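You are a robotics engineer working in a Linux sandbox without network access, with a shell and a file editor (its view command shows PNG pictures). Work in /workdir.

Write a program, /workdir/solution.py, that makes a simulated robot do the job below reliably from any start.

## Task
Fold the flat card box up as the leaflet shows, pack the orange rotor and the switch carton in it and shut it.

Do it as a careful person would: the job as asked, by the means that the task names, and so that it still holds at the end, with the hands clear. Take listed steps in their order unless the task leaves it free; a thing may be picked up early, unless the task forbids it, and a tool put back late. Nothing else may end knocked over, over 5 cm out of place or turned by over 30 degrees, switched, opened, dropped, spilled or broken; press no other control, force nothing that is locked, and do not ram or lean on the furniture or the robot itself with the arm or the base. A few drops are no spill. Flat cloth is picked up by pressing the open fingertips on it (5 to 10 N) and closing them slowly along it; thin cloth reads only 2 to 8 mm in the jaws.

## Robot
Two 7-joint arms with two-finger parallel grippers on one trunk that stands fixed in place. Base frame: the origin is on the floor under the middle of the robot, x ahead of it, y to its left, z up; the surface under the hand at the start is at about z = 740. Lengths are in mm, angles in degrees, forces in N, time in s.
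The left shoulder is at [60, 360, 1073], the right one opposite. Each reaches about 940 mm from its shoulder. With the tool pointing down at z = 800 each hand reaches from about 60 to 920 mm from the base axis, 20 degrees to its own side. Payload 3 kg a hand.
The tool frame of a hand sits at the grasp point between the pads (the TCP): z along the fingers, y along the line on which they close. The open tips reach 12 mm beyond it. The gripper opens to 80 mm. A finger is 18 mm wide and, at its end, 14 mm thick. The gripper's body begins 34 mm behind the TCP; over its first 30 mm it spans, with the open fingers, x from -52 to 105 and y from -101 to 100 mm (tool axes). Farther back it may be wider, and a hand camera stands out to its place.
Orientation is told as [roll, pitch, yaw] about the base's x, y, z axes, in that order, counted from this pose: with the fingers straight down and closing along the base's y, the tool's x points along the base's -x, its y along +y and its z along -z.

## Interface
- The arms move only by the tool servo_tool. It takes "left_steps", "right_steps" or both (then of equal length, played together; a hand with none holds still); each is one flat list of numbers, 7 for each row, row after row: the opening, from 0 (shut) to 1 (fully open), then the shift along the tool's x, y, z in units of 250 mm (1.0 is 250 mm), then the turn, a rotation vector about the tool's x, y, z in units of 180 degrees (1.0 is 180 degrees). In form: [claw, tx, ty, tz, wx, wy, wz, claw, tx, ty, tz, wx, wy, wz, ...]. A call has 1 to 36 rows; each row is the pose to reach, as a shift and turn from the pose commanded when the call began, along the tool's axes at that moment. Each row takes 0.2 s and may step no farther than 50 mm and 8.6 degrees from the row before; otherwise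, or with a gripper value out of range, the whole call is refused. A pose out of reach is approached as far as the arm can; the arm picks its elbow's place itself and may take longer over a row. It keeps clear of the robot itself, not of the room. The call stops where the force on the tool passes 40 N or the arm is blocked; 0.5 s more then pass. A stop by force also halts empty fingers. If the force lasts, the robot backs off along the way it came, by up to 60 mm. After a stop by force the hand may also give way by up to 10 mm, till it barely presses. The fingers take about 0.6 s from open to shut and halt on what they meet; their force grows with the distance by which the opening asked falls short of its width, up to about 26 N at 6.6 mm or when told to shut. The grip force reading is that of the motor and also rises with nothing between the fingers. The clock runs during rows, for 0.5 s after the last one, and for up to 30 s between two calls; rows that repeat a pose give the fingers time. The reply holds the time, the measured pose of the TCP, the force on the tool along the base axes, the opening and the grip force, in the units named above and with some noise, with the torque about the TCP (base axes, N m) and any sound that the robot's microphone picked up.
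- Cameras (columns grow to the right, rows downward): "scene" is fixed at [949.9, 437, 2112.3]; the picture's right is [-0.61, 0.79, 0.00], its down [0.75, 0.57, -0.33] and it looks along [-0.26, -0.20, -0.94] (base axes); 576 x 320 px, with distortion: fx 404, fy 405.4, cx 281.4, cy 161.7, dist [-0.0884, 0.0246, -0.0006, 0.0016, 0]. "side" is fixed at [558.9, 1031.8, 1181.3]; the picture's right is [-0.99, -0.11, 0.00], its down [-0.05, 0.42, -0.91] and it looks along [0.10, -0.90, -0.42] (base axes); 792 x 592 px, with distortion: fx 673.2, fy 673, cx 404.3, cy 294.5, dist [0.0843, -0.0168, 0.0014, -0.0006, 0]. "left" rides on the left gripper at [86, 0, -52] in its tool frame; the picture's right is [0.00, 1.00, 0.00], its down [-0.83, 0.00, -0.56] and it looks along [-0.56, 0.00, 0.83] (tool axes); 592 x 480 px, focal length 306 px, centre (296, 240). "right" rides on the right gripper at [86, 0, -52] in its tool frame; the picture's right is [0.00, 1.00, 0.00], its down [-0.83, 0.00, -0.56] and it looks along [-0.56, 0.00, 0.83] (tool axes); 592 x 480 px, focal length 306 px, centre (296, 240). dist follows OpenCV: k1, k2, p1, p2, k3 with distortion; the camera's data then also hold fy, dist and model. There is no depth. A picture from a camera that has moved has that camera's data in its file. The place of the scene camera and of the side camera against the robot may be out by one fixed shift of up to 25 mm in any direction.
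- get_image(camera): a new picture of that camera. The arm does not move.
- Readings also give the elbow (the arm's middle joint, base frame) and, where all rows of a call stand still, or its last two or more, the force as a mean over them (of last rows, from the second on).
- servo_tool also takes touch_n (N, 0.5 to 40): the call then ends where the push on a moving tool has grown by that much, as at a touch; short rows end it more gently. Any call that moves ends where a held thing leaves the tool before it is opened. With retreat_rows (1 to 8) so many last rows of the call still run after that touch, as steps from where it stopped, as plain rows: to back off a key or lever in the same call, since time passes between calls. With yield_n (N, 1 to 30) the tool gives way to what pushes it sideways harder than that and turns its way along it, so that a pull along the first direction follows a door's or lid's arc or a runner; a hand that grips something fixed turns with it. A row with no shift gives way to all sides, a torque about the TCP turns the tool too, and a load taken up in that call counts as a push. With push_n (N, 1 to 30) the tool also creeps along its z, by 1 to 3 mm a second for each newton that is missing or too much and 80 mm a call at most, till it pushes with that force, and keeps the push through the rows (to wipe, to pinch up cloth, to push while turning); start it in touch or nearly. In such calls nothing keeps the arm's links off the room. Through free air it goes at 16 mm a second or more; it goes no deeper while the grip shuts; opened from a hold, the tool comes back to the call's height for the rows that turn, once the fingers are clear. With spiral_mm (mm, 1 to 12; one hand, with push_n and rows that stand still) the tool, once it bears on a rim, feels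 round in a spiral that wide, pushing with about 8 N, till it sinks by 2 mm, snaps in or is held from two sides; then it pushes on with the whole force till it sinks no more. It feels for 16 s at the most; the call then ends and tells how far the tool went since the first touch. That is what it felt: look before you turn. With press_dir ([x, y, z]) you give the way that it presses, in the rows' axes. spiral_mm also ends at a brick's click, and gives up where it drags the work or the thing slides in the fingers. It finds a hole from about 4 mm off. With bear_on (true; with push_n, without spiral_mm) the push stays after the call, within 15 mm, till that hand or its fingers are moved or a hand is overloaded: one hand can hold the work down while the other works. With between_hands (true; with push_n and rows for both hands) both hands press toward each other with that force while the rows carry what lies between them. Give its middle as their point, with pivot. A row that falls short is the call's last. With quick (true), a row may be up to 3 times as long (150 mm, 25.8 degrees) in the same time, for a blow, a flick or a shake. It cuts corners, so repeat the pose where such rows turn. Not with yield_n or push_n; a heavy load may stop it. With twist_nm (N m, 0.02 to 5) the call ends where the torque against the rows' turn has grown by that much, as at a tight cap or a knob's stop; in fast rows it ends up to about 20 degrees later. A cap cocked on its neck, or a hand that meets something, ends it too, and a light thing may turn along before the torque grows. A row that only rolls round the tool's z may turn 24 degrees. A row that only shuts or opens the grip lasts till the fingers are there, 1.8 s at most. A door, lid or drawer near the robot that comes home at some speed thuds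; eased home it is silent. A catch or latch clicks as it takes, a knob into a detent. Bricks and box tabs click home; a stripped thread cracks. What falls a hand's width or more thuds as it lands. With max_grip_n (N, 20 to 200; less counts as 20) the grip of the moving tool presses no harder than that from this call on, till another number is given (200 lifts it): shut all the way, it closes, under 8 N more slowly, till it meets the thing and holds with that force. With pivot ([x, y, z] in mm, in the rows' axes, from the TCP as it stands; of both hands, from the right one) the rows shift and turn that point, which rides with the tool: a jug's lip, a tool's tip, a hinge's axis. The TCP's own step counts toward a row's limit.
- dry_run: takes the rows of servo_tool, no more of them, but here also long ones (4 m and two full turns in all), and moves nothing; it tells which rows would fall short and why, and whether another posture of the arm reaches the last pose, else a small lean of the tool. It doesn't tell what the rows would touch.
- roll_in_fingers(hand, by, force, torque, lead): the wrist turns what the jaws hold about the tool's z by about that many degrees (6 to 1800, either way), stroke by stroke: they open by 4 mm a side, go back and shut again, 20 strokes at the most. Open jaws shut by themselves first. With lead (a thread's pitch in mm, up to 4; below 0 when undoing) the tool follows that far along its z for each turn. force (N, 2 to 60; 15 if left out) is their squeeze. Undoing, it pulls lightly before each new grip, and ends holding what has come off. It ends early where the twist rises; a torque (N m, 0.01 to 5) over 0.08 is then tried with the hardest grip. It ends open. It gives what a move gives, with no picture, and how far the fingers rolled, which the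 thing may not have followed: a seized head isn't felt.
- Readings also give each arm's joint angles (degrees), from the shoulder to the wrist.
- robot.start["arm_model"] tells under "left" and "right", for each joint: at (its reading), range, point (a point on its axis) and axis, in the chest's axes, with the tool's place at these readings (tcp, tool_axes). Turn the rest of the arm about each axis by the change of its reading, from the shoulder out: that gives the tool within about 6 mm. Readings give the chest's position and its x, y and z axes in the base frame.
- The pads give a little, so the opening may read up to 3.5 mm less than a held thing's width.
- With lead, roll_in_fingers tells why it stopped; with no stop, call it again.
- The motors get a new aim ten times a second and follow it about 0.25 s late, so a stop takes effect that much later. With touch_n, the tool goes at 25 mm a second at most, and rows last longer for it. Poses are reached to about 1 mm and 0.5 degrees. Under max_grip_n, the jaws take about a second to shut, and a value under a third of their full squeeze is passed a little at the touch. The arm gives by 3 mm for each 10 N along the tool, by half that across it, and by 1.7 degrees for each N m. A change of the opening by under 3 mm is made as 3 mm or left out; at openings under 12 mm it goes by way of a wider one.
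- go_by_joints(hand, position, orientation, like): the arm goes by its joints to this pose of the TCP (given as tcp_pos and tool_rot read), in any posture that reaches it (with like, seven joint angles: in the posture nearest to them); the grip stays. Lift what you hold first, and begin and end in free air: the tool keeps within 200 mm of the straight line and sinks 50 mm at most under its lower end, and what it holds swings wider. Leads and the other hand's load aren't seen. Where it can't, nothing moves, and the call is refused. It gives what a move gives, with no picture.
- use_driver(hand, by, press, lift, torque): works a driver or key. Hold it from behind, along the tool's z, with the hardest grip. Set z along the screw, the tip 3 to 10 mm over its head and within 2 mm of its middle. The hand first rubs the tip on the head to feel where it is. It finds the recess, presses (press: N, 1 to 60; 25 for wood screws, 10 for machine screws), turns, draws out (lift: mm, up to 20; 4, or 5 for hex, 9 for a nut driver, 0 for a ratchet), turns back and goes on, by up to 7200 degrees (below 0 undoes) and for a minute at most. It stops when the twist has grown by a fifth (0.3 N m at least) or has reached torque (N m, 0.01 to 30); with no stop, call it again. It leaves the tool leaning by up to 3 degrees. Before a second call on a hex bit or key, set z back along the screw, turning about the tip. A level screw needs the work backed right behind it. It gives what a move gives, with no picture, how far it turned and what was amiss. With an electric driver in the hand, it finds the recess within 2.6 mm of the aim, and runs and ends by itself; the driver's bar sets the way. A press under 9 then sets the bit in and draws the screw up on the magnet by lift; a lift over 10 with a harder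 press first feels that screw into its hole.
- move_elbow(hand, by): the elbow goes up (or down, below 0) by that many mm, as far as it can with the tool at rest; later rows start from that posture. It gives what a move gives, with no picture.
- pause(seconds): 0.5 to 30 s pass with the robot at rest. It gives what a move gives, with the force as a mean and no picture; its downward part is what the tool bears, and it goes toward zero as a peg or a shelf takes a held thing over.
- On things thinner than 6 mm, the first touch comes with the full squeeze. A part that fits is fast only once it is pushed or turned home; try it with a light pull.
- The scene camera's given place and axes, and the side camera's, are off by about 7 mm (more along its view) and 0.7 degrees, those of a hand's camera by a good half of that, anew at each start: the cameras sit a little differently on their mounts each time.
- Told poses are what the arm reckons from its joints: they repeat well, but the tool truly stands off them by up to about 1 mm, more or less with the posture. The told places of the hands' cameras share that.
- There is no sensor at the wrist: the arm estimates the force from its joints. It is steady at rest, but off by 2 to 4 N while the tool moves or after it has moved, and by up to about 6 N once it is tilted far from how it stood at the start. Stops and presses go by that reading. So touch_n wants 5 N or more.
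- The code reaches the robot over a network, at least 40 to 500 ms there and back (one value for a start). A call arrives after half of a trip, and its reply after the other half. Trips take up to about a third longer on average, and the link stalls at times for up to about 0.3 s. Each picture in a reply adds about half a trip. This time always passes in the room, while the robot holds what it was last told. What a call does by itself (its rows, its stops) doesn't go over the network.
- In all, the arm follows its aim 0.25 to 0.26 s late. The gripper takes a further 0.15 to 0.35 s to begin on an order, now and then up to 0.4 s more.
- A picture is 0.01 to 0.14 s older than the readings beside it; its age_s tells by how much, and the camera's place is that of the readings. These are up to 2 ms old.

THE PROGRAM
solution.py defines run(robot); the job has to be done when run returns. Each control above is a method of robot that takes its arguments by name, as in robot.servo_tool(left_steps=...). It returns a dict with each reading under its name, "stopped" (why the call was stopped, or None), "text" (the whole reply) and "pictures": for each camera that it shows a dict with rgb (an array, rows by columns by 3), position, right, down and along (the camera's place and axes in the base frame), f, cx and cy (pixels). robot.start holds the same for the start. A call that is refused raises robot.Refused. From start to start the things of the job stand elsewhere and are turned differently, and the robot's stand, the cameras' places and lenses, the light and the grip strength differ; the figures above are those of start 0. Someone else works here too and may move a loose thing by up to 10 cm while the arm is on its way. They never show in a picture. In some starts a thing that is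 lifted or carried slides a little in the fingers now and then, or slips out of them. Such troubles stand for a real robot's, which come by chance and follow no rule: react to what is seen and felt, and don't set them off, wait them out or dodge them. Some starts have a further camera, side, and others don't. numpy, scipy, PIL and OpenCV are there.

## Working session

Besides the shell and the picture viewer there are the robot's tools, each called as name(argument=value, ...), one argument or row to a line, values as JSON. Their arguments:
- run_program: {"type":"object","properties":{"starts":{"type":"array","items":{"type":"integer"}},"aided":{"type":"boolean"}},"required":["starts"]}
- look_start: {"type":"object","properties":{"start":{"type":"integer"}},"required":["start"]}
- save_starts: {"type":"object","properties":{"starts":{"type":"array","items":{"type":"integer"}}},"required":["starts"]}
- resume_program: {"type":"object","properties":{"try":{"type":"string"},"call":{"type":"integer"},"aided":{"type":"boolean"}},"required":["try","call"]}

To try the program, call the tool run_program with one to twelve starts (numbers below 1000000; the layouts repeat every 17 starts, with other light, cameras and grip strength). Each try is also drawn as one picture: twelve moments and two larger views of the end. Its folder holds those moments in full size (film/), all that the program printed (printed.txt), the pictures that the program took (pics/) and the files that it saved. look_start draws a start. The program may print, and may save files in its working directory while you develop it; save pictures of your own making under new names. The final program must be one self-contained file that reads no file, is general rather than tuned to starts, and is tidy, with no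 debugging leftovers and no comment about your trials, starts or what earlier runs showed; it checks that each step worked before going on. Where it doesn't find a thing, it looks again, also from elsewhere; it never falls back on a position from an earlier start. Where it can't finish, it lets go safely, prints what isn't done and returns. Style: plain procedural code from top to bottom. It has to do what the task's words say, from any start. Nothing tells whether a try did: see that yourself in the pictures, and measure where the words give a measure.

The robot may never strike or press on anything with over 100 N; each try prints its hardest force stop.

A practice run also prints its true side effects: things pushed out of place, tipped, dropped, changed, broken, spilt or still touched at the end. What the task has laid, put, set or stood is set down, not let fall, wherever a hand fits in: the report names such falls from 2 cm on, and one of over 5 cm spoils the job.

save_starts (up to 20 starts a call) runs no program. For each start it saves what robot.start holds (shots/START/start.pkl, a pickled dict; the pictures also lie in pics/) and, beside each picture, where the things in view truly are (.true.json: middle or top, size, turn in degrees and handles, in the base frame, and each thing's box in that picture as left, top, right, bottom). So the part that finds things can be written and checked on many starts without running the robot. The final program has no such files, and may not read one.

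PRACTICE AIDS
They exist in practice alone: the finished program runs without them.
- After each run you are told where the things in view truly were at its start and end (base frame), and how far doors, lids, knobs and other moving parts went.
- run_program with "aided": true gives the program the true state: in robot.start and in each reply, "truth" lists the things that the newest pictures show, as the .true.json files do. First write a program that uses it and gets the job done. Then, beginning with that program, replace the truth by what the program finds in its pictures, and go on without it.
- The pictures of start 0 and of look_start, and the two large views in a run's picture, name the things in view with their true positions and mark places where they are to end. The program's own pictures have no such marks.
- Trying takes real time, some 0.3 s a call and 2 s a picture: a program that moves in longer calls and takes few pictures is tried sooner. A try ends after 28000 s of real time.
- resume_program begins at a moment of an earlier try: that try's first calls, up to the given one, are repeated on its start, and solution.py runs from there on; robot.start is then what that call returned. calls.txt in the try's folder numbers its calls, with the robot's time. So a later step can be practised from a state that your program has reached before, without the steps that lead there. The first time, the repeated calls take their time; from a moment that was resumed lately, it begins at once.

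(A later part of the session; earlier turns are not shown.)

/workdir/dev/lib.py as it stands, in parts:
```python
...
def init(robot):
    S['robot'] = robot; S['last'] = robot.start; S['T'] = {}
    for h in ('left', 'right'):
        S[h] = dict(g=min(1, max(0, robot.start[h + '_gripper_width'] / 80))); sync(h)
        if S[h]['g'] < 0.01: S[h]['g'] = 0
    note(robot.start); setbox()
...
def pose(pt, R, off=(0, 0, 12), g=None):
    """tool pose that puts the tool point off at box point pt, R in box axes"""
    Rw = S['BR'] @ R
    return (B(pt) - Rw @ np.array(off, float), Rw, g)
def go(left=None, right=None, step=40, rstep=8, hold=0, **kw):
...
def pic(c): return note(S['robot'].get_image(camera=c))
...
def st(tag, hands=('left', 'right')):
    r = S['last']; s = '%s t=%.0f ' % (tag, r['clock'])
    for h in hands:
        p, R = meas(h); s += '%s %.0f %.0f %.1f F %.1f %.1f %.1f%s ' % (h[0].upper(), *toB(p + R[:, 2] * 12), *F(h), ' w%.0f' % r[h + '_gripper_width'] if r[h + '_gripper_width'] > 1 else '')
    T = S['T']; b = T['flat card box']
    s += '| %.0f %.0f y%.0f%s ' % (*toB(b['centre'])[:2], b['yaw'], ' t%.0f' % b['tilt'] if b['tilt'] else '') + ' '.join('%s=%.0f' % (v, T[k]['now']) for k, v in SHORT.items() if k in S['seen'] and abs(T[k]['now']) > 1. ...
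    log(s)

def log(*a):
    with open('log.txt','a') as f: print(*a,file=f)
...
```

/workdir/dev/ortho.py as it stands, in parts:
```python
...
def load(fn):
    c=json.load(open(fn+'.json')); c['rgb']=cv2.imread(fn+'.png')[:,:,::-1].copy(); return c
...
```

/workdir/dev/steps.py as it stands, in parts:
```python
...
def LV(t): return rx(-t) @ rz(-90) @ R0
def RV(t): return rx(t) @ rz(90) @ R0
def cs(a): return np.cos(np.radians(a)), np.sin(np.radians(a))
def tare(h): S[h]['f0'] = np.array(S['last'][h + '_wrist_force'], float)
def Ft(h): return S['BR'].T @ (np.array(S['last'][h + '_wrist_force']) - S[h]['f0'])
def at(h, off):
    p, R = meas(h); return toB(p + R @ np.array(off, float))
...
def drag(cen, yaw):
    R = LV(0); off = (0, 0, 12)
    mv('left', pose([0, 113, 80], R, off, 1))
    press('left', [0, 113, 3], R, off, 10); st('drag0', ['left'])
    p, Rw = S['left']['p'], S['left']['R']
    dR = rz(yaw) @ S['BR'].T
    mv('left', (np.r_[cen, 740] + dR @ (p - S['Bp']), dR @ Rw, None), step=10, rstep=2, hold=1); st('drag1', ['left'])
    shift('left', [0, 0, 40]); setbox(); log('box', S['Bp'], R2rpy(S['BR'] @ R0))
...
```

View /workdir/dev/m.png

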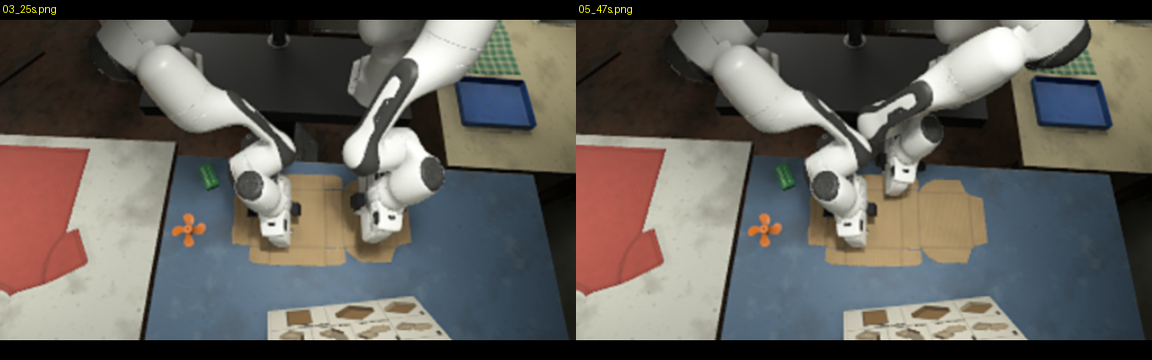

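```bash
cd /workdir; ls; ls dev runs; cat dev/lib.py; cat dev/steps.py; cat dev/mk dev/L
```

```text
dev
pics
runs
shots
solution.py
start0
dev:
L
lay.py
lib.py
m.png
m0.png
m1.png
mk
mont.py
ortho.py
steps.py
summ.py

runs:
002_start6
003_start0
004_start1
005_start1
006_start1
007_start1
008_start1
009_start1
010_start1
011_start1
012_start1
013_start1
import numpy as np, cv2, json, pickle, time
from scipy.spatial.transform import Rotation as Rot
R0 = np.diag([-1.0, 1.0, -1.0])
S = {}
np.set_printoptions(precision=1, suppress=True, linewidth=200)
def rx(a): return Rot.from_euler('x', a, degrees=True).as_matrix()
def ry(a): return Rot.from_euler('y', a, degrees=True).as_matrix()
def rz(a): return Rot.from_euler('z', a, degrees=True).as_matrix()
def rpy2R(r): return Rot.from_euler('xyz', r, degrees=True).as_matrix() @ R0
def R2rpy(R): return Rot.from_matrix(R @ R0.T).as_euler('xyz', degrees=True)
def meas(h):
    r = S['last']; return np.array(r[h + '_tcp_pos'], float), rpy2R(r[h + '_tool_rot'])
def sync(h):
    S[h]['p'], S[h]['R'] = meas(h)
def init(robot):
    S['robot'] = robot; S['last'] = robot.start; S['T'] = {}
    for h in ('left', 'right'):
        S[h] = dict(g=min(1, max(0, robot.start[h + '_gripper_width'] / 80))); sync(h)
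        if S[h]['g'] < 0.01: S[h]['g'] = 0
    note(robot.start); setbox()
def note(r):
    if 'left_tcp_pos' in r: S['last'] = r
    for t in r.get('truth') or []: S['T'][t['name'].replace('flat card box ', '')] = t
    S['seen'] = [t['name'].replace('flat card box ', '') for t in r.get('truth') or []]
    return r
def setbox():
    T = S['T']; b = T['flat card box']; yaw = b['yaw']; c = np.array(b['centre'], float)
    ref = {'left side': (-91.5, 0), 'right side': (91.5, 0), 'front wall': (0, -86.5), 'back wall': (0, 86.5)}
    A = [(0, 0)] + [v for k, v in ref.items() if k in S['seen']]; Q = [c[:2]] + [T[k]['pivot'][:2] for k in ref if k in S['seen']]
    if len(A) >= 4:
        A = np.array(A, float); Q = np.array(Q, float); a = A - A.mean(0); q = Q - Q.mean(0)
        y = np.degrees(np.arctan2((a[:, 0] * q[:, 1] - a[:, 1] * q[:, 0]).sum(), (a * q).sum())); yaw = (y + yaw) / 2
        c = Q.mean(0) - rz(yaw)[:2, :2] @ A.mean(0)
    S['Bp'] = np.array([c[0], c[1], 740.0]); S['BR'] = rz(yaw)
def B(p): return S['Bp'] + S['BR'] @ np.array(p, float)
def toB(p): return S['BR'].T @ (np.array(p, float) - S['Bp'])
def pose(pt, R, off=(0, 0, 12), g=None):
    """tool pose that puts the tool point off at box point pt, R in box axes"""
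    Rw = S['BR'] @ R
    return (B(pt) - Rw @ np.array(off, float), Rw, g)
def go(left=None, right=None, step=40, rstep=8, hold=0, **kw):
    W = {h: (w if isinstance(w, list) else [w]) for h, w in (('left', left), ('right', right)) if w is not None}
    n = max(len(w) for w in W.values())
    cur = {h: (S[h]['p'], S[h]['R'], S[h]['g']) for h in W}; seq = {h: [] for h in W}
    for i in range(n):
        seg = {}; m = 1
        for h, w in W.items():
            p0, Ra, g0 = cur[h]; p, R, g = w[min(i, len(w) - 1)]
            p = p0 if p is None else np.array(p, float); R = Ra if R is None else R; g = g0 if g is None else g
            rv = Rot.from_matrix(Ra.T @ R).as_rotvec(); seg[h] = (p0, Ra, p - p0, rv, g); cur[h] = (p, R, g)
            m = max(m, int(np.ceil(np.linalg.norm(p - p0) / step - 1e-6)), int(np.ceil(np.degrees(np.linalg.norm(rv)) / rstep - 1e-6)))
        for h, (p0, Ra, d, rv, g) in seg.items():
            seq[h] += [(p0 + d * k / m, Ra @ Rot.from_rotvec(rv * k / m).as_matrix(), g) for k in range(1, m + 1)]
    for h in W: seq[h] += [seq[h][-1]] * hold
    N = len(seq[h])
    for a in range(0, N, 36):
        args = {}
        for h in W:
            c = S[h]; rows = []
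            for p, R, g in seq[h][a:a + 36]:
                rows += [g] + list(c['R'].T @ (p - c['p']) / 250) + list(Rot.from_matrix(c['R'].T @ R).as_rotvec() / np.pi)
            args[h + '_steps'] = [float(x) for x in rows]
        r = note(S['robot'].servo_tool(**args, **kw))
        for h in W:
            S[h]['p'], S[h]['R'], S[h]['g'] = seq[h][a:a + 36][-1]
            if r['stopped'] or 'push_n' in kw or h + ' hand out of reach' in r['text']: sync(h)
        extra = [l for l in r['text'].split('\n') if not l.startswith(('left_', 'right_', 'chest', 'clock', 'left joints', 'right joints', 'stops so far'))]
        if extra: log('   >>', ' | '.join(extra).replace('the force on the tool changed by as much as was asked; the commanded pose now lies on the row'+chr(39)+'s line, as far along as the tool got','touch').replace(' hand out of reach, approached as far as the arm can','').replace('(the readings are from after the stop); the commanded pose is now the measured one','')[:160])
        if r['stopped'] or 'out of reach' in r['text']: break
    return r
def pic(c): return note(S['robot'].get_image(camera=c))
SHORT = {'left side': 'Ls', 'right side': 'Rs', 'left front ear': 'LF', 'right front ear': 'RF', 'left back ear': 'LB', 'right back ear': 'RB', 'front wall': 'fw', 'wall top': 'wt', 'inner wall': 'iw', 'back wall': 'bw', 'lid': 'lid', 'lid flap': 'flap', 'left lid wing': 'Lw', 'right lid wing': 'Rw'}
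def st(tag, hands=('left', 'right')):
    r = S['last']; s = '%s t=%.0f ' % (tag, r['clock'])
    for h in hands:
        p, R = meas(h); s += '%s %.0f %.0f %.1f F %.1f %.1f %.1f%s ' % (h[0].upper(), *toB(p + R[:, 2] * 12), *F(h), ' w%.0f' % r[h + '_gripper_width'] if r[h + '_gripper_width'] > 1 else '')
    T = S['T']; b = T['flat card box']
    s += '| %.0f %.0f y%.0f%s ' % (*toB(b['centre'])[:2], b['yaw'], ' t%.0f' % b['tilt'] if b['tilt'] else '') + ' '.join('%s=%.0f' % (v, T[k]['now']) for k, v in SHORT.items() if k in S['seen'] and abs(T[k]['now']) > 1.4)
    log(s)

def log(*a):
    with open('log.txt','a') as f: print(*a,file=f)
def F(h): return S['BR'].T @ np.array(S['last'][h + '_wrist_force'])
def ang(k): return S['T'][k]['now']

def dry(left=None, right=None):
    args = {}
    for h, w in (('left', left), ('right', right)):
        if w is None: continue
        c = S[h]; rows = []
        for p, R, g in w:
            rows += [c['g'] if g is None else g] + list(c['R'].T @ (p - c['p']) / 250) + list(Rot.from_matrix(c['R'].T @ R).as_rotvec() / np.pi)
        args[h + '_steps'] = [float(x) for x in rows]
    return S['robot'].dry_run(**args)
U, V, Z = np.eye(3)
def LV(t): return rx(-t) @ rz(-90) @ R0
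def RV(t): return rx(t) @ rz(90) @ R0
def cs(a): return np.cos(np.radians(a)), np.sin(np.radians(a))
def tare(h): S[h]['f0'] = np.array(S['last'][h + '_wrist_force'], float)
def Ft(h): return S['BR'].T @ (np.array(S['last'][h + '_wrist_force']) - S[h]['f0'])
def at(h, off):
    p, R = meas(h); return toB(p + R @ np.array(off, float))
def shift(h, d, g=None, **kw): return go(**{h: (S[h]['p'] + S['BR'] @ np.array(d, float), None, g)}, **kw)
def mv(h, w, **kw): return go(**{h: w}, **kw)
def press(h, pt, R, off, n, g=None):
    pt = np.array(pt, float)
    mv(h, pose(pt + 6 * Z, R, off, g), step=20, hold=2); tare(h)
    mv(h, pose(pt - n / 6 * Z - n / 14 * U, R, off), step=3, hold=1)
    for i in range(4):
        f = Ft(h)
        if abs(f[2] - n) < 3: break
        shift(h, [0, 0, np.clip((f[2] - n) / 3.4, -3, 3)], step=2, hold=1)
def drag(cen, yaw):
    R = LV(0); off = (0, 0, 12)
    mv('left', pose([0, 113, 80], R, off, 1))
    press('left', [0, 113, 3], R, off, 10); st('drag0', ['left'])
    p, Rw = S['left']['p'], S['left']['R']
    dR = rz(yaw) @ S['BR'].T
    mv('left', (np.r_[cen, 740] + dR @ (p - S['Bp']), dR @ Rw, None), step=10, rstep=2, hold=1); st('drag1', ['left'])
    shift('left', [0, 0, 40]); setbox(); log('box', S['Bp'], R2rpy(S['BR'] @ R0))
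def engage(h, edge, n, R, off, over=False, want=9):
    """put the finger against the edge point; n = outward direction. Returns the commanded contact point"""
    q = np.array(edge, float) + 4 * n
    mv(h, pose(q + 6 * Z, R, off, 0), step=20, hold=2); tare(h)
    q[2] = -3 if over else -0.3
    mv(h, pose(q, R, off), step=3, hold=1); st('  down', [h])
    for i in range(14):
        f = Ft(h); fn = f @ n
        if fn > want and i > 2: break
        if not over: q[2] += np.clip((f[2] - 2.5) / 4, -0.7, 2)
        q -= n * (3 if i == 0 else 2)
        mv(h, pose(q, R, off), step=1.5, hold=1)
    st('  engaged %d %s' % (i, q))
    return q
def raise_side(s, over):
    R = LV(20); off = (9, -12 * s, 12); n = s * U; v = 40
    mv('left', pose([s * 150, v, 70], R, off, 0))
    q = engage('left', [s * 145, v, 0], n, R, off, over)
    pre = 145 - q @ n; real = 145 - at('left', off) @ n
    log('   pre', pre, real)
    def P(a, pre):
        c, sn = cs(a)
        return pose([s * (91.5 + 53.5 * c + 1.5 * sn - pre), v, q[2] + 53.5 * sn + 1.5 * (1 - c)], R, off)
    mv('left', [P(a, pre) for a in (2, 4, 7, 10, 14, 18, 22, 26, 30)], hold=1); st('  a30')
    mv('left', [P(a, pre - (a - 30) / 40 * 3) for a in range(35, 71, 5)], hold=1); st('  a70')
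    shift('left', 35 * n + 3 * Z, step=8); st('  rel'); shift('left', 40 * Z)
def sides1():
    go(left=pose([0, 160, 100], LV(20), g=0), right=pose([0, -30, 80], RV(20), (9, 0, 12), 1))
    press('right', [0, -30, 3], RV(20), (9, 0, 12), 26); st('hold')
    for s in (-1, 1):
        setbox(); raise_side(s, s < 0)
    shift('right', 90 * Z)
#!/bin/bash
cd /workdir; cat dev/lib.py dev/steps.py > solution.py; cat >> solution.py
#!/bin/bash
d=$(ls -d /workdir/runs/* | tail -1); echo $d; cat $d/log.txt | sed 's/  */ /g; s/-0\.0/0/g'
```

View /workdir/start0/pics/000_side.png

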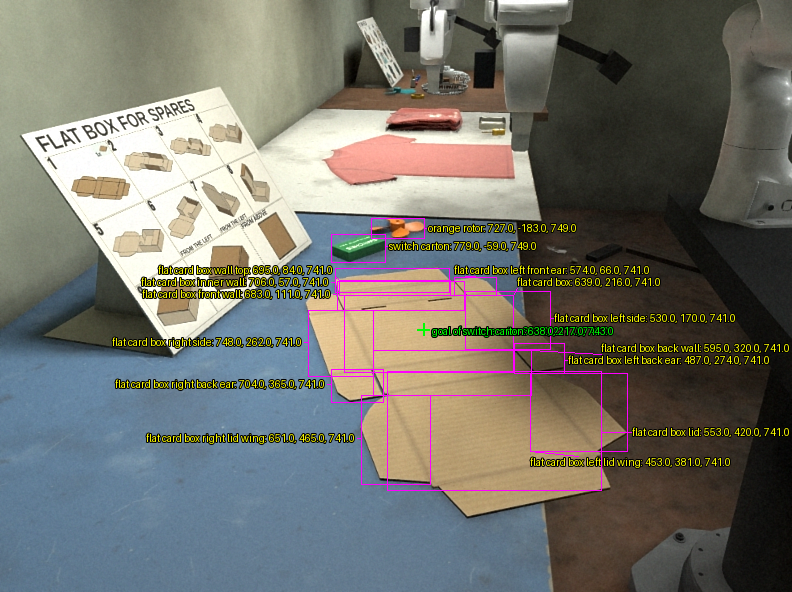

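```bash
cd /workdir; ls shots/1 shots/1/pics; python3 -c "
import pickle,json
s=pickle.load(open('shots/1/start.pkl','rb'))
print(s.keys()); print(json.dumps(s['arm_model']['left']))
print(s['text'][:1500])
t=json.load(open('shots/1/pics/'+[f for f in __import__('os').listdir('shots/1/pics') if 'scene.true' in f][0]))
for x in (t if isinstance(t,list) else t.get('things',t))[:40]: print(x)
"; cat dev/lay.py | head -50
```

```text
shots/1:
pics
start.pkl

shots/1/pics:
000_left.json
000_left.png
000_left.true.json
000_right.json
000_right.png
000_right.true.json
000_scene.json
000_scene.png
000_scene.true.json
000_side.json
000_side.png
000_side.true.json
dict_keys(['stopped', 'text', 'clock', 'left_tcp_pos', 'left_tool_rot', 'left_wrist_force', 'left_wrist_torque', 'left_gripper_width', 'left_finger_force', 'left_joint angles', 'left_elbow', 'right_tcp_pos', 'right_tool_rot', 'right_wrist_force', 'right_wrist_torque', 'right_gripper_width', 'right_finger_force', 'right_joint angles', 'right_elbow', 'chest position', 'chest axes', 'pictures', 'arm_model'])
{"at": [22.4, -3.34, 4.91, 120.94, 0.4, 62.33, 27.03], "range": [[-164.0, 164.0], [-99.0, 99.0], [-164.0, 164.0], [6.0, 174.0], [-164.0, 164.0], [-33.0, 179.0], [-209.0, 119.0]], "point": [[60.0, 360.0, 0.0], [60.0, 360.0, 0.0], [43.0, 367.0, 315.5], [116.2, 329.2, 320.3], [452.7, 156.1, 215.4], [452.7, 156.1, 215.4], [531.1, 115.8, 108.5]], "axis": [[0.0, 0.0, -1.0], [0.3811, 0.9245, 0.0], [0.0539, -0.0222, -0.9983], [0.4587, 0.8886, 0.005], [-0.7885, 0.4044, 0.4635], [0.4558, 0.8901, -0.0012], [-0.0004, 0.0015, 1.0]], "slides": [false, false, false, false, false, false, false], "tcp": [531.1, 115.6, 8.5], "tool_axes": [[-1.0, 0.0016, -0.0004], [0.0016, 1.0, -0.0015], [0.0004, -0.0015, -1.0]]}
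clock: 0.0
left_tcp_pos: [531.1, 115.8, 1081.6]
left_tool_rot: [-0.1, 0.0, -0.1]
left_wrist_force: [0.0, 0.0, 0.0]
left_wrist_torque: [0.0, 0.0, 0.0]
left_gripper_width: 79.9
left_finger_force: 0.0
left_joint angles: [22.4, -3.3, 4.9, 120.9, 0.4, 62.3, 27.0]
left_elbow: [116.2, 329.0, 1392.9]
right_tcp_pos: [516.8, -302.4, 1013.0]
right_tool_rot: [0.0, 0.0, 0.0]
right_wrist_force: [0.0, 0.0, 0.0]
right_wrist_torque: [0.0, 0.0, 0.0]
right_gripper_width: 79.9
right_finger_force: 0.0
right_joint angles: [2.9, -10.7, 4.2, 139.8, 1.0, 50.8, 6.4]
right_elbow: [82.1, -352.8, 1398.7]
chest position: [0.1, 0.1, 1073.0]
chest axes: [[1.0, 0.0, 0.0], [0.0, 1.0, 0.0], [0.0, 0.0, 1.0]]
{'name': 'flat card box', 'centre': [599.0, 76.0, 741.0], 'size': [183.0, 173.0, 3.0], 'yaw': 0.0, 'tilt': 0, 'foot_top_z': [740.0, 743.0], 'box': [257, 185, 317, 249]}
{'name': 'orange rotor', 'centre': [602.0, -228.0, 749.0], 'size': [101.0, 101.0, 19.0], 'yaw': -91.0, 'tilt': 0, 'foot_top_z': [740.0, 759.0], 'box': [172, 193, 205, 227]}
{'name': 'flat card box inside', 'top': [599.0, 77.0, 743.0], 'size': [156.0, 136.0], 'yaw': 0.0}
{'name': 'switch carton', 'centre': [424.0, -190.0, 749.0], 'size': [85.0, 45.0, 18.0], 'yaw': -151.0, 'tilt': 0, 'foot_top_z': [740.0, 758.0], 'box': [197, 142, 220, 171]}
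{'name': 'flat card box left side', 'centre': [481.0, 76.0, 741.0], 'moves': 'turns', 'axis': [0.0, 1.0, 0.0], 'pivot': [508.0, 76.0, 741.0], 'now': 0.0, 'shut_open': [90.0, 0.0], 'box': [263, 169, 317, 188]}
{'name': 'flat card box inner wall', 'centre': [598.0, -97.0, 741.0], 'handles': [[598.0, -115.0, 741.0]], 'moves': 'turns', 'axis': [-1.0, 0.0, 0.0], 'pivot': [599.0, -71.0, 741.0], 'now': -0.0, 'shut_open': [90.0, 0.0], 'box': [219, 185, 243, 242]}
{'name': 'flat card box left back ear', 'centre': [482.0, 189.0, 741.0], 'handles': [[492.0, 211.0, 741.0]], 'moves': 'turns', 'axis': [1.0, 0.0, 0.0], 'pivot': [481.0, 159.0, 741.0], 'now': 0.0, 'shut_open': [90.0, 0.0], 'box': [316, 173, 335, 188]}
{'name': 'flat card box back wall', 'centre': [600.0, 189.0, 741.0], 'moves': 'turns', 'axis': [1.0, 0.0, 0.0], 'pivot': [600.0, 162.0, 741.0], 'now': -0.0, 'shut_open': [90.0, 0.0], 'box': [315, 188, 334, 250]}
{'name': 'flat card box wall top', 'centre': [599.0, -68.0, 741.0], 'moves': 'turns', 'axis': [-1.0, 0.0, 0.0], 'pivot': [599.0, -64.0, 741.0], 'now': -0.0, 'shut_open': [90.0, 0.0], 'box': [236, 185, 245, 242]}
{'name': 'flat card box left front ear', 'centre': [481.0, -36.0, 741.0], 'handles': [[491.0, -59.0, 741.0]], 'moves': 'turns', 'axis': [-1.0, 0.0, 0.0], 'pivot': [480.0, -7.0, 741.0], 'now': -0.0, 'shut_open': [90.0, 0.0], 'box': [244, 169, 265, 184]}
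{'name': 'flat card box front wall', 'centre': [599.0, -38.0, 741.0], 'moves': 'turns', 'axis': [-1.0, 0.0, 0.0], 'pivot': [599.0, -11.0, 741.0], 'now': -0.0, 'shut_open': [90.0, 0.0], 'box': [238, 184, 262, 245]}
{'name': 'flat card box left lid wing', 'centre': [493.0, 301.0, 741.0], 'handles': [[476.0, 313.0, 741.0]], 'moves': 'turns', 'axis': [0.0, 1.0, 0.0], 'pivot': [513.0, 297.0, 741.0], 'now': 0.0, 'shut_open': [90.0, 0.0], 'box': [336, 178, 383, 194]}
{'name': 'flat card box right side', 'centre': [717.0, 75.0, 741.0], 'moves': 'turns', 'axis': [0.0, -1.0, 0.0], 'pivot': [691.0, 75.0, 741.0], 'now': 0.0, 'shut_open': [90.0, 0.0], 'box': [256, 245, 314, 267]}
{'name': 'flat card box lid', 'centre': [600.0, 297.0, 741.0], 'moves': 'turns', 'axis': [1.0, 0.0, 0.0], 'pivot': [600.0, 215.0, 741.0], 'now': 0.0, 'shut_open': [90.0, 0.0], 'box': [333, 191, 389, 251]}
{'name': 'flat card box right back ear', 'centre': [718.0, 188.0, 741.0], 'handles': [[714.0, 210.0, 741.0]], 'moves': 'turns', 'axis': [1.0, 0.0, 0.0], 'pivot': [718.0, 158.0, 741.0], 'now': 0.0, 'shut_open': [90.0, 0.0], 'box': [314, 249, 334, 267]}
{'name': 'flat card box right front ear', 'centre': [717.0, -38.0, 741.0], 'handles': [[712.0, -60.0, 741.0]], 'moves': 'turns', 'axis': [-1.0, 0.0, 0.0], 'pivot': [718.0, -8.0, 741.0], 'now': -0.0, 'shut_open': [90.0, 0.0], 'box': [236, 244, 258, 262]}
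import sys; sys.path.insert(0,'dev')
from ortho import *
tiles=[]
for s in range(17):
    c=load(f'shots/{s}/pics/000_scene')
    im=ortho(c,(0,0),0,ur=(300,1100),vr=(-450,850),z=740,s=0.28).copy()
    for y,col in ((-360,(255,0,255)),(360,(0,255,255))):
        cv2.circle(im,(int((850-y)*.28),int((1100-60)*.28)),int(805*.28),col,1)
    for x in (400,600,800,1000): cv2.line(im,(0,int((1100-x)*.28)),(8,int((1100-x)*.28)),(255,255,255))
    cv2.putText(im,str(s),(10,14),0,.5,(255,255,0),2)
    tiles.append(im)
tiles+= [tiles[0]*0]*3
m=np.vstack([np.hstack(tiles[i*4:i*4+4]) for i in range(5)])
cv2.imwrite('dev/m.png',m[:,:,::-1])
```

```bash
cd /workdir; ls pics | head; ls runs/003_start0 runs/003_start0/pics runs/012_start1; cat runs/012_start1/log.txt | sed 's/  */ /g' | head -60
```

```text
runs/003_start0:
calls.txt
film
film.png
pics
printed.txt
solution.py

runs/003_start0/pics:
000_left.json
000_left.png
000_right.json
000_right.png
000_scene.json
000_scene.png
000_side.json
000_side.png
003_side.json
003_side.png
006_side.json
006_side.png
010_side.json
010_side.png
013_side.json
013_side.png
015_side.json
015_side.png
016_left.json
016_left.png

runs/012_start1:
calls.txt
film
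film.png
log.txt
pics
printed.txt
solution.py
above t=6 L 5 28 11.7 F 0.3 3.4 0.5 w80 R -162 -26 13.0 F 0.7 -0.8 0.2 | -0 0 y0 
bear t=9 L 6 27 6.2 F -6.9 3.1 23.9 w80 R -163 -27 3.5 F -0.2 0.3 4.2 | 1 -1 y0 
u-146 z0.0 t=10 L 6 27 6.2 F -6.4 2.9 23.7 w80 R -161 -28 3.5 F -1.7 -1.6 4.5 | 1 -1 y0 
u-144 z0.6 t=12 L 6 27 6.2 F -6.0 2.8 23.6 w80 R -158 -28 3.4 F -1.3 -1.3 3.9 | 1 -1 y0 
u-142 z1.1 t=14 L 6 27 6.2 F -5.4 2.6 23.6 w80 R -157 -28 3.5 F -0.8 -1.7 0.9 | 1 -1 y0 
u-140 z0.8 t=16 L 7 27 6.1 F -3.2 2.5 22.6 w80 R -156 -28 3.1 F -6.1 -3.2 4.0 | 2 0 y0 
u-138 z1.3 t=17 L 7 28 6.2 F -2.3 2.6 22.0 w80 R -155 -28 3.3 F -6.5 -3.2 2.3 | 3 0 y0 
u-136 z1.4 t=19 L 8 28 6.3 F -0.4 3.3 21.1 w80 R -154 -28 3.2 F -8.4 -3.7 3.1 | 3 0 y0 
u-134 z1.7 t=21 L 9 28 6.4 F 1.4 3.4 20.2 w80 R -153 -28 3.4 F -10.2 -4.2 3.8 | 4 0 y0 
a8 t=23 L 9 28 6.4 F 2.5 3.4 20.0 w80 R -152 -28 9.2 F -7.6 -2.9 -0.5 | 5 0 y0 Ls=6
a20 t=25 L 9 28 6.3 F 3.0 3.3 19.8 w80 R -150 -28 18.6 F -7.1 -3.0 -2.7 | 5 0 y0 Ls=17
a30 t=27 L 9 28 6.4 F 3.4 3.3 19.7 w80 R -147 -28 26.7 F -7.0 -4.0 -1.2 | 5 0 y0 Ls=26
a40 t=29 L 9 28 6.4 F 3.7 3.3 19.6 w80 R -142 -28 33.5 F -7.2 -3.0 -0.3 | 5 0 y0 Ls=35
a50 t=31 L 10 28 6.4 F 4.0 3.4 19.4 w80 R -137 -27 40.4 F -7.1 -3.9 1.8 | 5 0 y0 Ls=45
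a60 t=32 L 10 28 6.4 F 4.2 3.5 19.2 w80 R -130 -27 46.5 F -5.7 -4.5 3.9 | 5 0 y0 Ls=55
u-120 t=35 R -138 -27 38.6 F -8.6 -4.2 6.8 | 6 0 y0 Ls=43
u-125 t=37 R -140 -27 37.1 F -1.4 -1.9 1.0 | 6 0 y0 Ls=40
u-130 t=39 R -147 -27 24.6 F -4.8 -2.6 3.4 | 6 0 y0 Ls=24
u-135 t=41 R -149 -27 24.3 F 1.0 -0.9 1.0 | 6 0 y0 Ls=24
u-140 t=43 R -154 -27 24.6 F 1.2 -0.8 1.1 | 6 0 y0 Ls=24
u-150 t=45 R -164 -27 23.9 F 1.4 -0.7 1.0 | 6 0 y0 Ls=24
wait t=56 R -164 -28 23.9 F 1.4 -0.6 1.0 | 5 0 y0 Ls=24
```

```bash
cd /workdir; ls runs/002_start6/pics | head -40; ls runs/003_start0/pics; python3 dev/mont.py -h 2>&1 | head; cat dev/mont.py
```

```text
000_left.json
000_left.png
000_right.json
000_right.png
000_scene.json
000_scene.png
000_side.json
000_side.png
002_left.json
002_left.png
004_left.json
004_left.png
007_left.json
007_left.png
009_left.json
009_left.png
012_left.json
012_left.png
014_left.json
014_left.png
017_left.json
017_left.png
000_left.json
000_left.png
000_right.json
000_right.png
000_scene.json
000_scene.png
000_side.json
000_side.png
003_side.json
003_side.png
006_side.json
006_side.png
010_side.json
010_side.png
013_side.json
013_side.png
015_side.json
015_side.png
016_left.json
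016_left.png
Traceback (most recent call last):
  File "/workdir/dev/mont.py", line 6, in <module>
    while args[0].startswith('-'):
          ~~~~^^^
IndexError: list index out of range
import sys
from PIL import Image, ImageDraw
import os
args=sys.argv[1:]
rot=False; cols=3; sc=1.0
while args[0].startswith('-'):
    a=args.pop(0)
    if a=='-r': rot=True
    elif a=='-c': cols=int(args.pop(0))
    elif a=='-s': sc=float(args.pop(0))
ims=[Image.open(a).convert('RGB') for a in args]
if rot: ims=[i.rotate(180) for i in ims]
ims=[i.resize((int(i.width*sc),int(i.height*sc)),Image.LANCZOS) for i in ims]
W=max(i.width for i in ims);H=max(i.height for i in ims)
cols=min(cols,len(ims))
m=Image.new('RGB',(W*cols,H*((len(ims)+cols-1)//cols)))
for j,i in enumerate(ims):
    ImageDraw.Draw(i).text((3,3),os.path.basename(args[j]),fill=(255,255,0))
    m.paste(i,((j%cols)*W,(j//cols)*H))
m.save('/workdir/dev/m.png')
```

```bash
cd /workdir; python3 dev/mont.py -r -c 2 -s 1.2 runs/002_start6/pics/00[479]_left.png runs/002_start6/pics/012_left.png
```

```text
(no output)
```

View /workdir/dev/m.png

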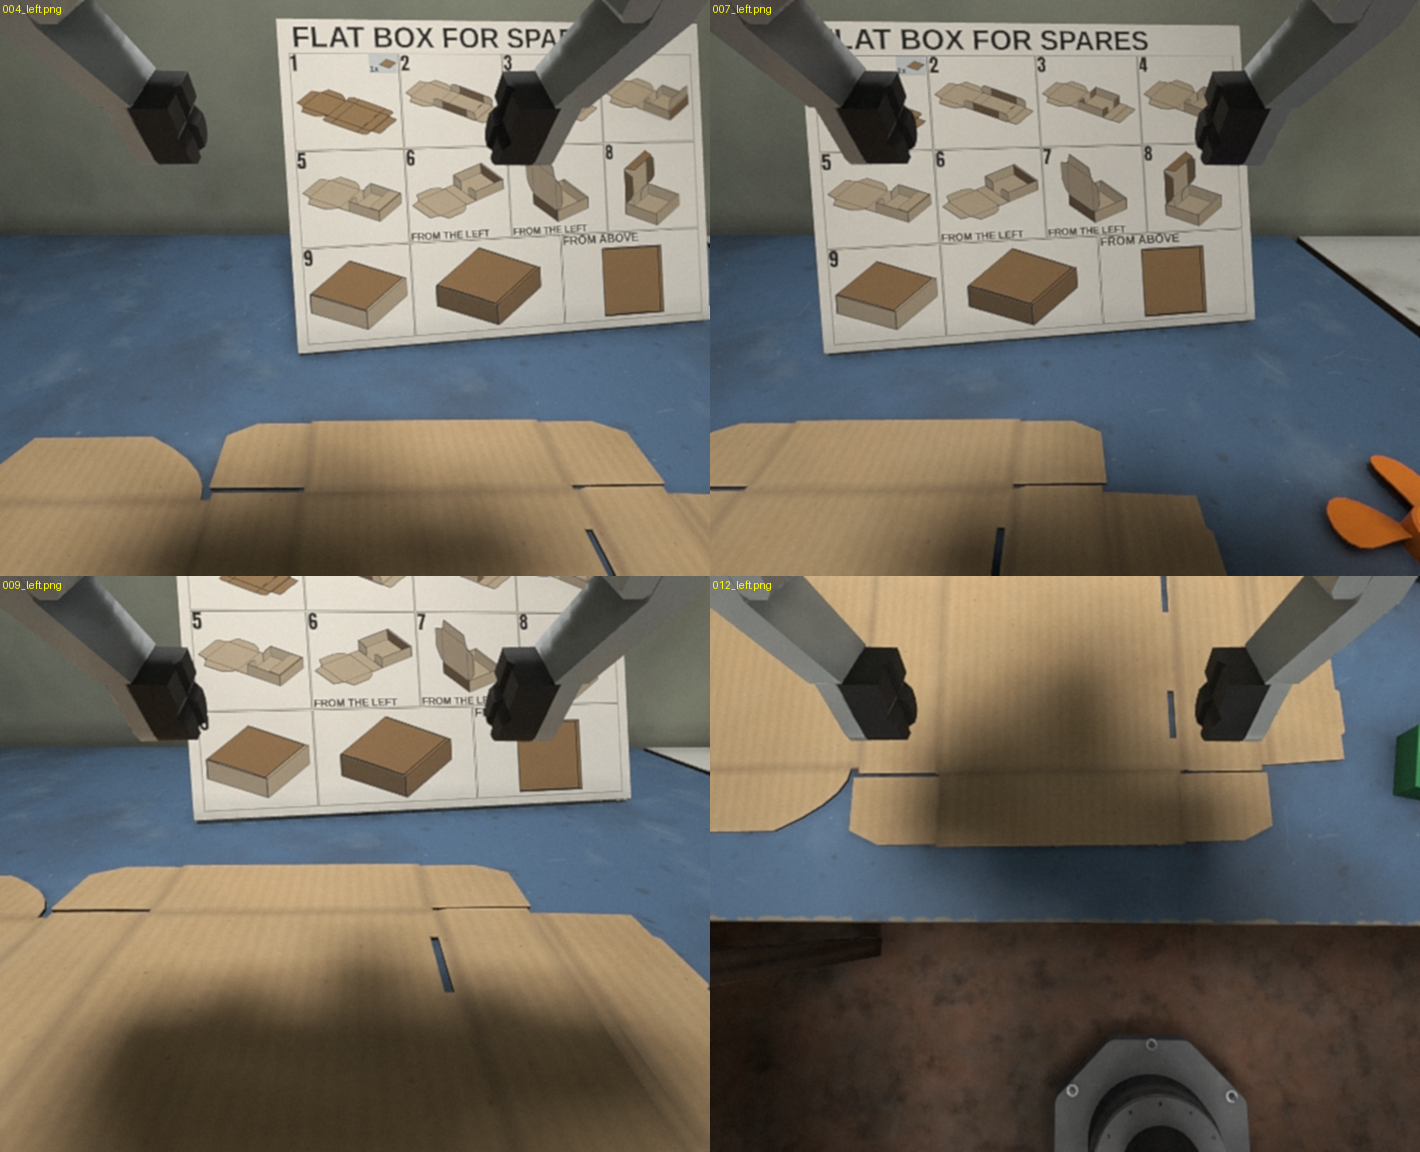

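```bash
cd /workdir; python3 - <<'E'
s=open('dev/lib.py').read()
s=s.replace("def go(left=None, right=None, step=40, rstep=8, hold=0, **kw):","class Halt(Exception): pass\ndef go(left=None, right=None, step=40, rstep=8, hold=0, soft=False, **kw):")
s=s.replace("        if r['stopped'] or 'out of reach' in r['text']: break\n","        if r['stopped'] or 'out of reach' in r['text']:\n            if not soft and 'touch_n' not in kw: st('HALT'); raise Halt(r['stopped'] or 'reach')\n            break\n")
open('dev/lib.py','w').write(s)
s=open('dev/steps.py').read()
s=s[:s.index('def drag(')]
s+='''
H2 = ('left', 'right')
SQ = {'left': (1, LV(20), (9, -12, 12), 20), 'right': (-1, RV(20), (9, -12, 12), -20)}
def sq(h, u, z, g=None):
    s, R, off, v = SQ[h]
    off = np.array(off, float); off[1] = -12 * s * np.sign(R[0, 1])
    return pose([s * u, v, z], R, off, g)
def sqat(h):
    s, R, off, v = SQ[h]
    off = np.array(off, float); off[1] = -12 * s * np.sign(R[0, 1])
    return at(h, off)
def sq_engage():
    go(left=sq('left', 152, 70, 0), right=sq('right', 149, 70, 0))
    go(left=sq('left', 152, 6), right=sq('right', 149, 6), step=20, hold=2); tare('left'); tare('right')
    z = {h: -0.5 for h in H2}; u = {'left': 152, 'right': 149}
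    go(**{h: sq(h, u[h], z[h]) for h in H2}, step=3, hold=1); st('down')
    for i in range(14):
        fn = (Ft('left')[0] - Ft('right')[0]) / 2
        if -Ft('right')[0] > 8 and i > 2: break
        for h in H2: z[h] += np.clip((Ft(h)[2] - 2.5) / 4, -0.7, 2)
        u['left'] -= 5 if i < 2 else 3
        go(**{h: sq(h, u[h], z[h]) for h in H2}, step=2, hold=1); st(' u%.0f z %.1f %.1f' % (u['left'], z['left'], z['right']))
    return u, z
def sq_path(u, z, a):
    mid = (u['left'] - u['right']) / 2; pre = 145 - (u['left'] + u['right']) / 2
    c, s = cs(a)
    if a <= 90:
        uu = 91.5 + 53.5 * c + 1.5 * s - pre * np.interp(a, [0, 30, 90], [1, 1, 0.5])
        zz = np.interp(a, [0, 10, 20, 30, 40, 50, 60, 70, 90], [0, 9.3, 18.3, 26.5, 33.7, 39.3, 42, 42, 40])
    else:
        uu = 91.5 + 38.5 * c + 1.5 * s - pre * 0.5; zz = 1.5 + 38.5 * s - 1.5 * c
    return {h: sq(h, uu + SQ[h][0] * mid, zz + z[h] * np.interp(a, [0, 60], [1, 0])) for h in H2}
def both(ps, **kw): return go(**{h: [p[h] for p in ps] for h in H2}, **kw)
'''
open('dev/steps.py','w').write(s)
E
dev/mk <<'E'
def run(robot):
    init(robot)
    try:
        u, z = sq_engage()
        P = lambda a: sq_path(u, z, a)
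        for aa in ([2,4,7,10],[14,18,22,26,30],[35,40,45],[50,55,60],[65,70,75],[80,85,90],[95,100,105],[110,115,120]):
            both([P(a) for a in aa], hold=1); st('a%d' % aa[-1])
        pic('side')
        for aa in ([110,100,95],[90,85,80,75]):
            both([P(a) for a in aa], hold=1); st('a%d' % aa[-1])
        for aa in ([85,95,105,115,120,125],[130],[135],[140]):
            both([P(a) for a in aa], hold=1); st('a%d' % aa[-1])
        for aa in ([130,120,110,100,90,80],):
            both([P(a) for a in aa], hold=1); st('a%d' % aa[-1])
        pic('side')
    except Halt as e: log('halt', e)
E
```

```text
(no output)
```

run_program(
  starts=[1],
  aided=true,
)

```text
start 1: the program ran to its end; ended at 5 s after 2 calls; force stops 1, the hardest at 40 N; side effects: none; picture: runs/014_start1/film.png
truly, at the start (base frame, mm): flat card box middle [599.0, 76.0, 741.0], turned 0.0 degrees; orange rotor middle [602.0, -228.0, 749.0], turned -91.0 degrees; flat card box inside top [599.0, 77.0, 743.0], turned 0.0 degrees; switch carton middle [424.0, -190.0, 749.0], turned -151.0 degrees; flat card box left side middle [481.0, 76.0, 741.0], turned to 0.0 degrees (shut 90.0, open 0.0); flat card box inner wall middle [598.0, -97.0, 741.0], turned to -0.0 degrees (shut 90.0, open 0.0); flat card box left back ear middle [482.0, 189.0, 741.0], turned to 0.0 degrees (shut 90.0, open 0.0); flat card box back wall middle [600.0, 189.0, 741.0], turned to -0.0 degrees (shut 90.0, open 0.0); flat card box wall top middle [599.0, -68.0, 741.0], turned to -0.0 degrees (shut 90.0, open 0.0); flat card box left front ear middle [481.0, -36.0, 741.0], turned to -0.0 degrees (shut 90.0, open 0.0); flat card box front wall middle [599.0,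 -38.0, 741.0], turned to -0.0 degrees (shut 90.0, open 0.0); flat card box left lid wing middle [493.0, 301.0, 741.0], turned to 0.0 degrees (shut 90.0, open 0.0); flat card box right side middle [717.0, 75.0, 741.0], turned to 0.0 degrees (shut 90.0, open 0.0); flat card box lid middle [600.0, 297.0, 741.0], turned to 0.0 degrees (shut 90.0, open 0.0); flat card box right back ear middle [718.0, 188.0, 741.0], turned to 0.0 degrees (shut 90.0, open 0.0); flat card box right front ear middle [717.0, -38.0, 741.0], turned to -0.0 degrees (shut 90.0, open 0.0)
truly, at the end (base frame, mm): flat card box middle [599.0, 76.0, 741.0], turned 0.0 degrees; orange rotor middle [602.0, -228.0, 749.0], turned -91.0 degrees; flat card box inside top [599.0, 77.0, 743.0], turned 0.0 degrees; switch carton middle [424.0, -190.0, 749.0], turned -151.0 degrees; flat card box left side middle [481.0, 76.0, 741.0], turned to 0.0 degrees (shut 90.0, open 0.0); flat card box right side middle [717.0, 75.0, 741.0], turned to 0.0 degrees (shut 90.0, open 0.0); flat card box left front ear middle [481.0, -36.0, 741.0], turned to -0.0 degrees (shut 90.0, open 0.0); flat card box right back ear middle [718.0, 188.0, 741.0], turned to 0.0 degrees (shut 90.0, open 0.0); flat card box left back ear middle [482.0, 189.0, 741.0], turned to 0.0 degrees (shut 90.0, open 0.0); flat card box right front ear middle [717.0, -38.0, 741.0], turned to -0.0 degrees (shut 90.0, open 0.0); flat card box front wall middle [599.0, -38.0, 741.0], turned to -0.0 degrees (shut 90.0, open 0.0); leaflet middle [885.0, 254.0, 873.0], turned -81.0 degrees; flat card box back wall middle [600.0, 189.0, 741.0], turned to -0.0 degrees (shut 90.0, open 0.0); flat card box wall top middle [599.0, -68.0, 741.0], turned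 to -0.0 degrees (shut 90.0, open 0.0); flat card box right lid wing middle [708.0, 300.0, 741.0], turned to 0.0 degrees (shut 90.0, open 0.0); flat card box inner wall middle [598.0, -97.0, 741.0], turned to -0.0 degrees (shut 90.0, open 0.0)
truly, parts that move: flat card box left side turns from 90 (shut) to 0 (open) degrees: 0 at the start, 0 to 0 on the way, 0 at the end; flat card box inner wall turns from 90 (shut) to 0 (open) degrees: -0 at the start, -0 to -0 on the way, -0 at the end; flat card box left back ear turns from 90 (shut) to 0 (open) degrees: 0 at the start, 0 to 0 on the way, 0 at the end; flat card box back wall turns from 90 (shut) to 0 (open) degrees: -0 at the start, -0 to -0 on the way, -0 at the end; flat card box wall top turns from 90 (shut) to 0 (open) degrees: -0 at the start, -0 to -0 on the way, -0 at the end; flat card box left front ear turns from 90 (shut) to 0 (open) degrees: -0 at the start, -0 to -0 on the way, -0 at the end; flat card box front wall turns from 90 (shut) to 0 (open) degrees: -0 at the start, -0 to -0 on the way, -0 at the end; flat card box left lid wing turns from 90 (shut) to 0 (open) degrees: 0 at the start, 0 to 0 on the way, 0 at the end
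```

```bash
/workdir/dev/L
```

```text
/workdir/runs/014_start1
 >> stopped in row 3 (left hand): the force on the tool passed its limit at 40 N 
HALT t=5 L 166 11 53.6 F 1.8 2.0 0.2 R -160 -12 51.8 F 1.4 -1.1 -1.2 | -0 0 y0 
halt stopped in row 3 (left hand): the force on the tool passed its limit at 40 N (the readings are from after the stop); the commanded pose is now the measured one
```

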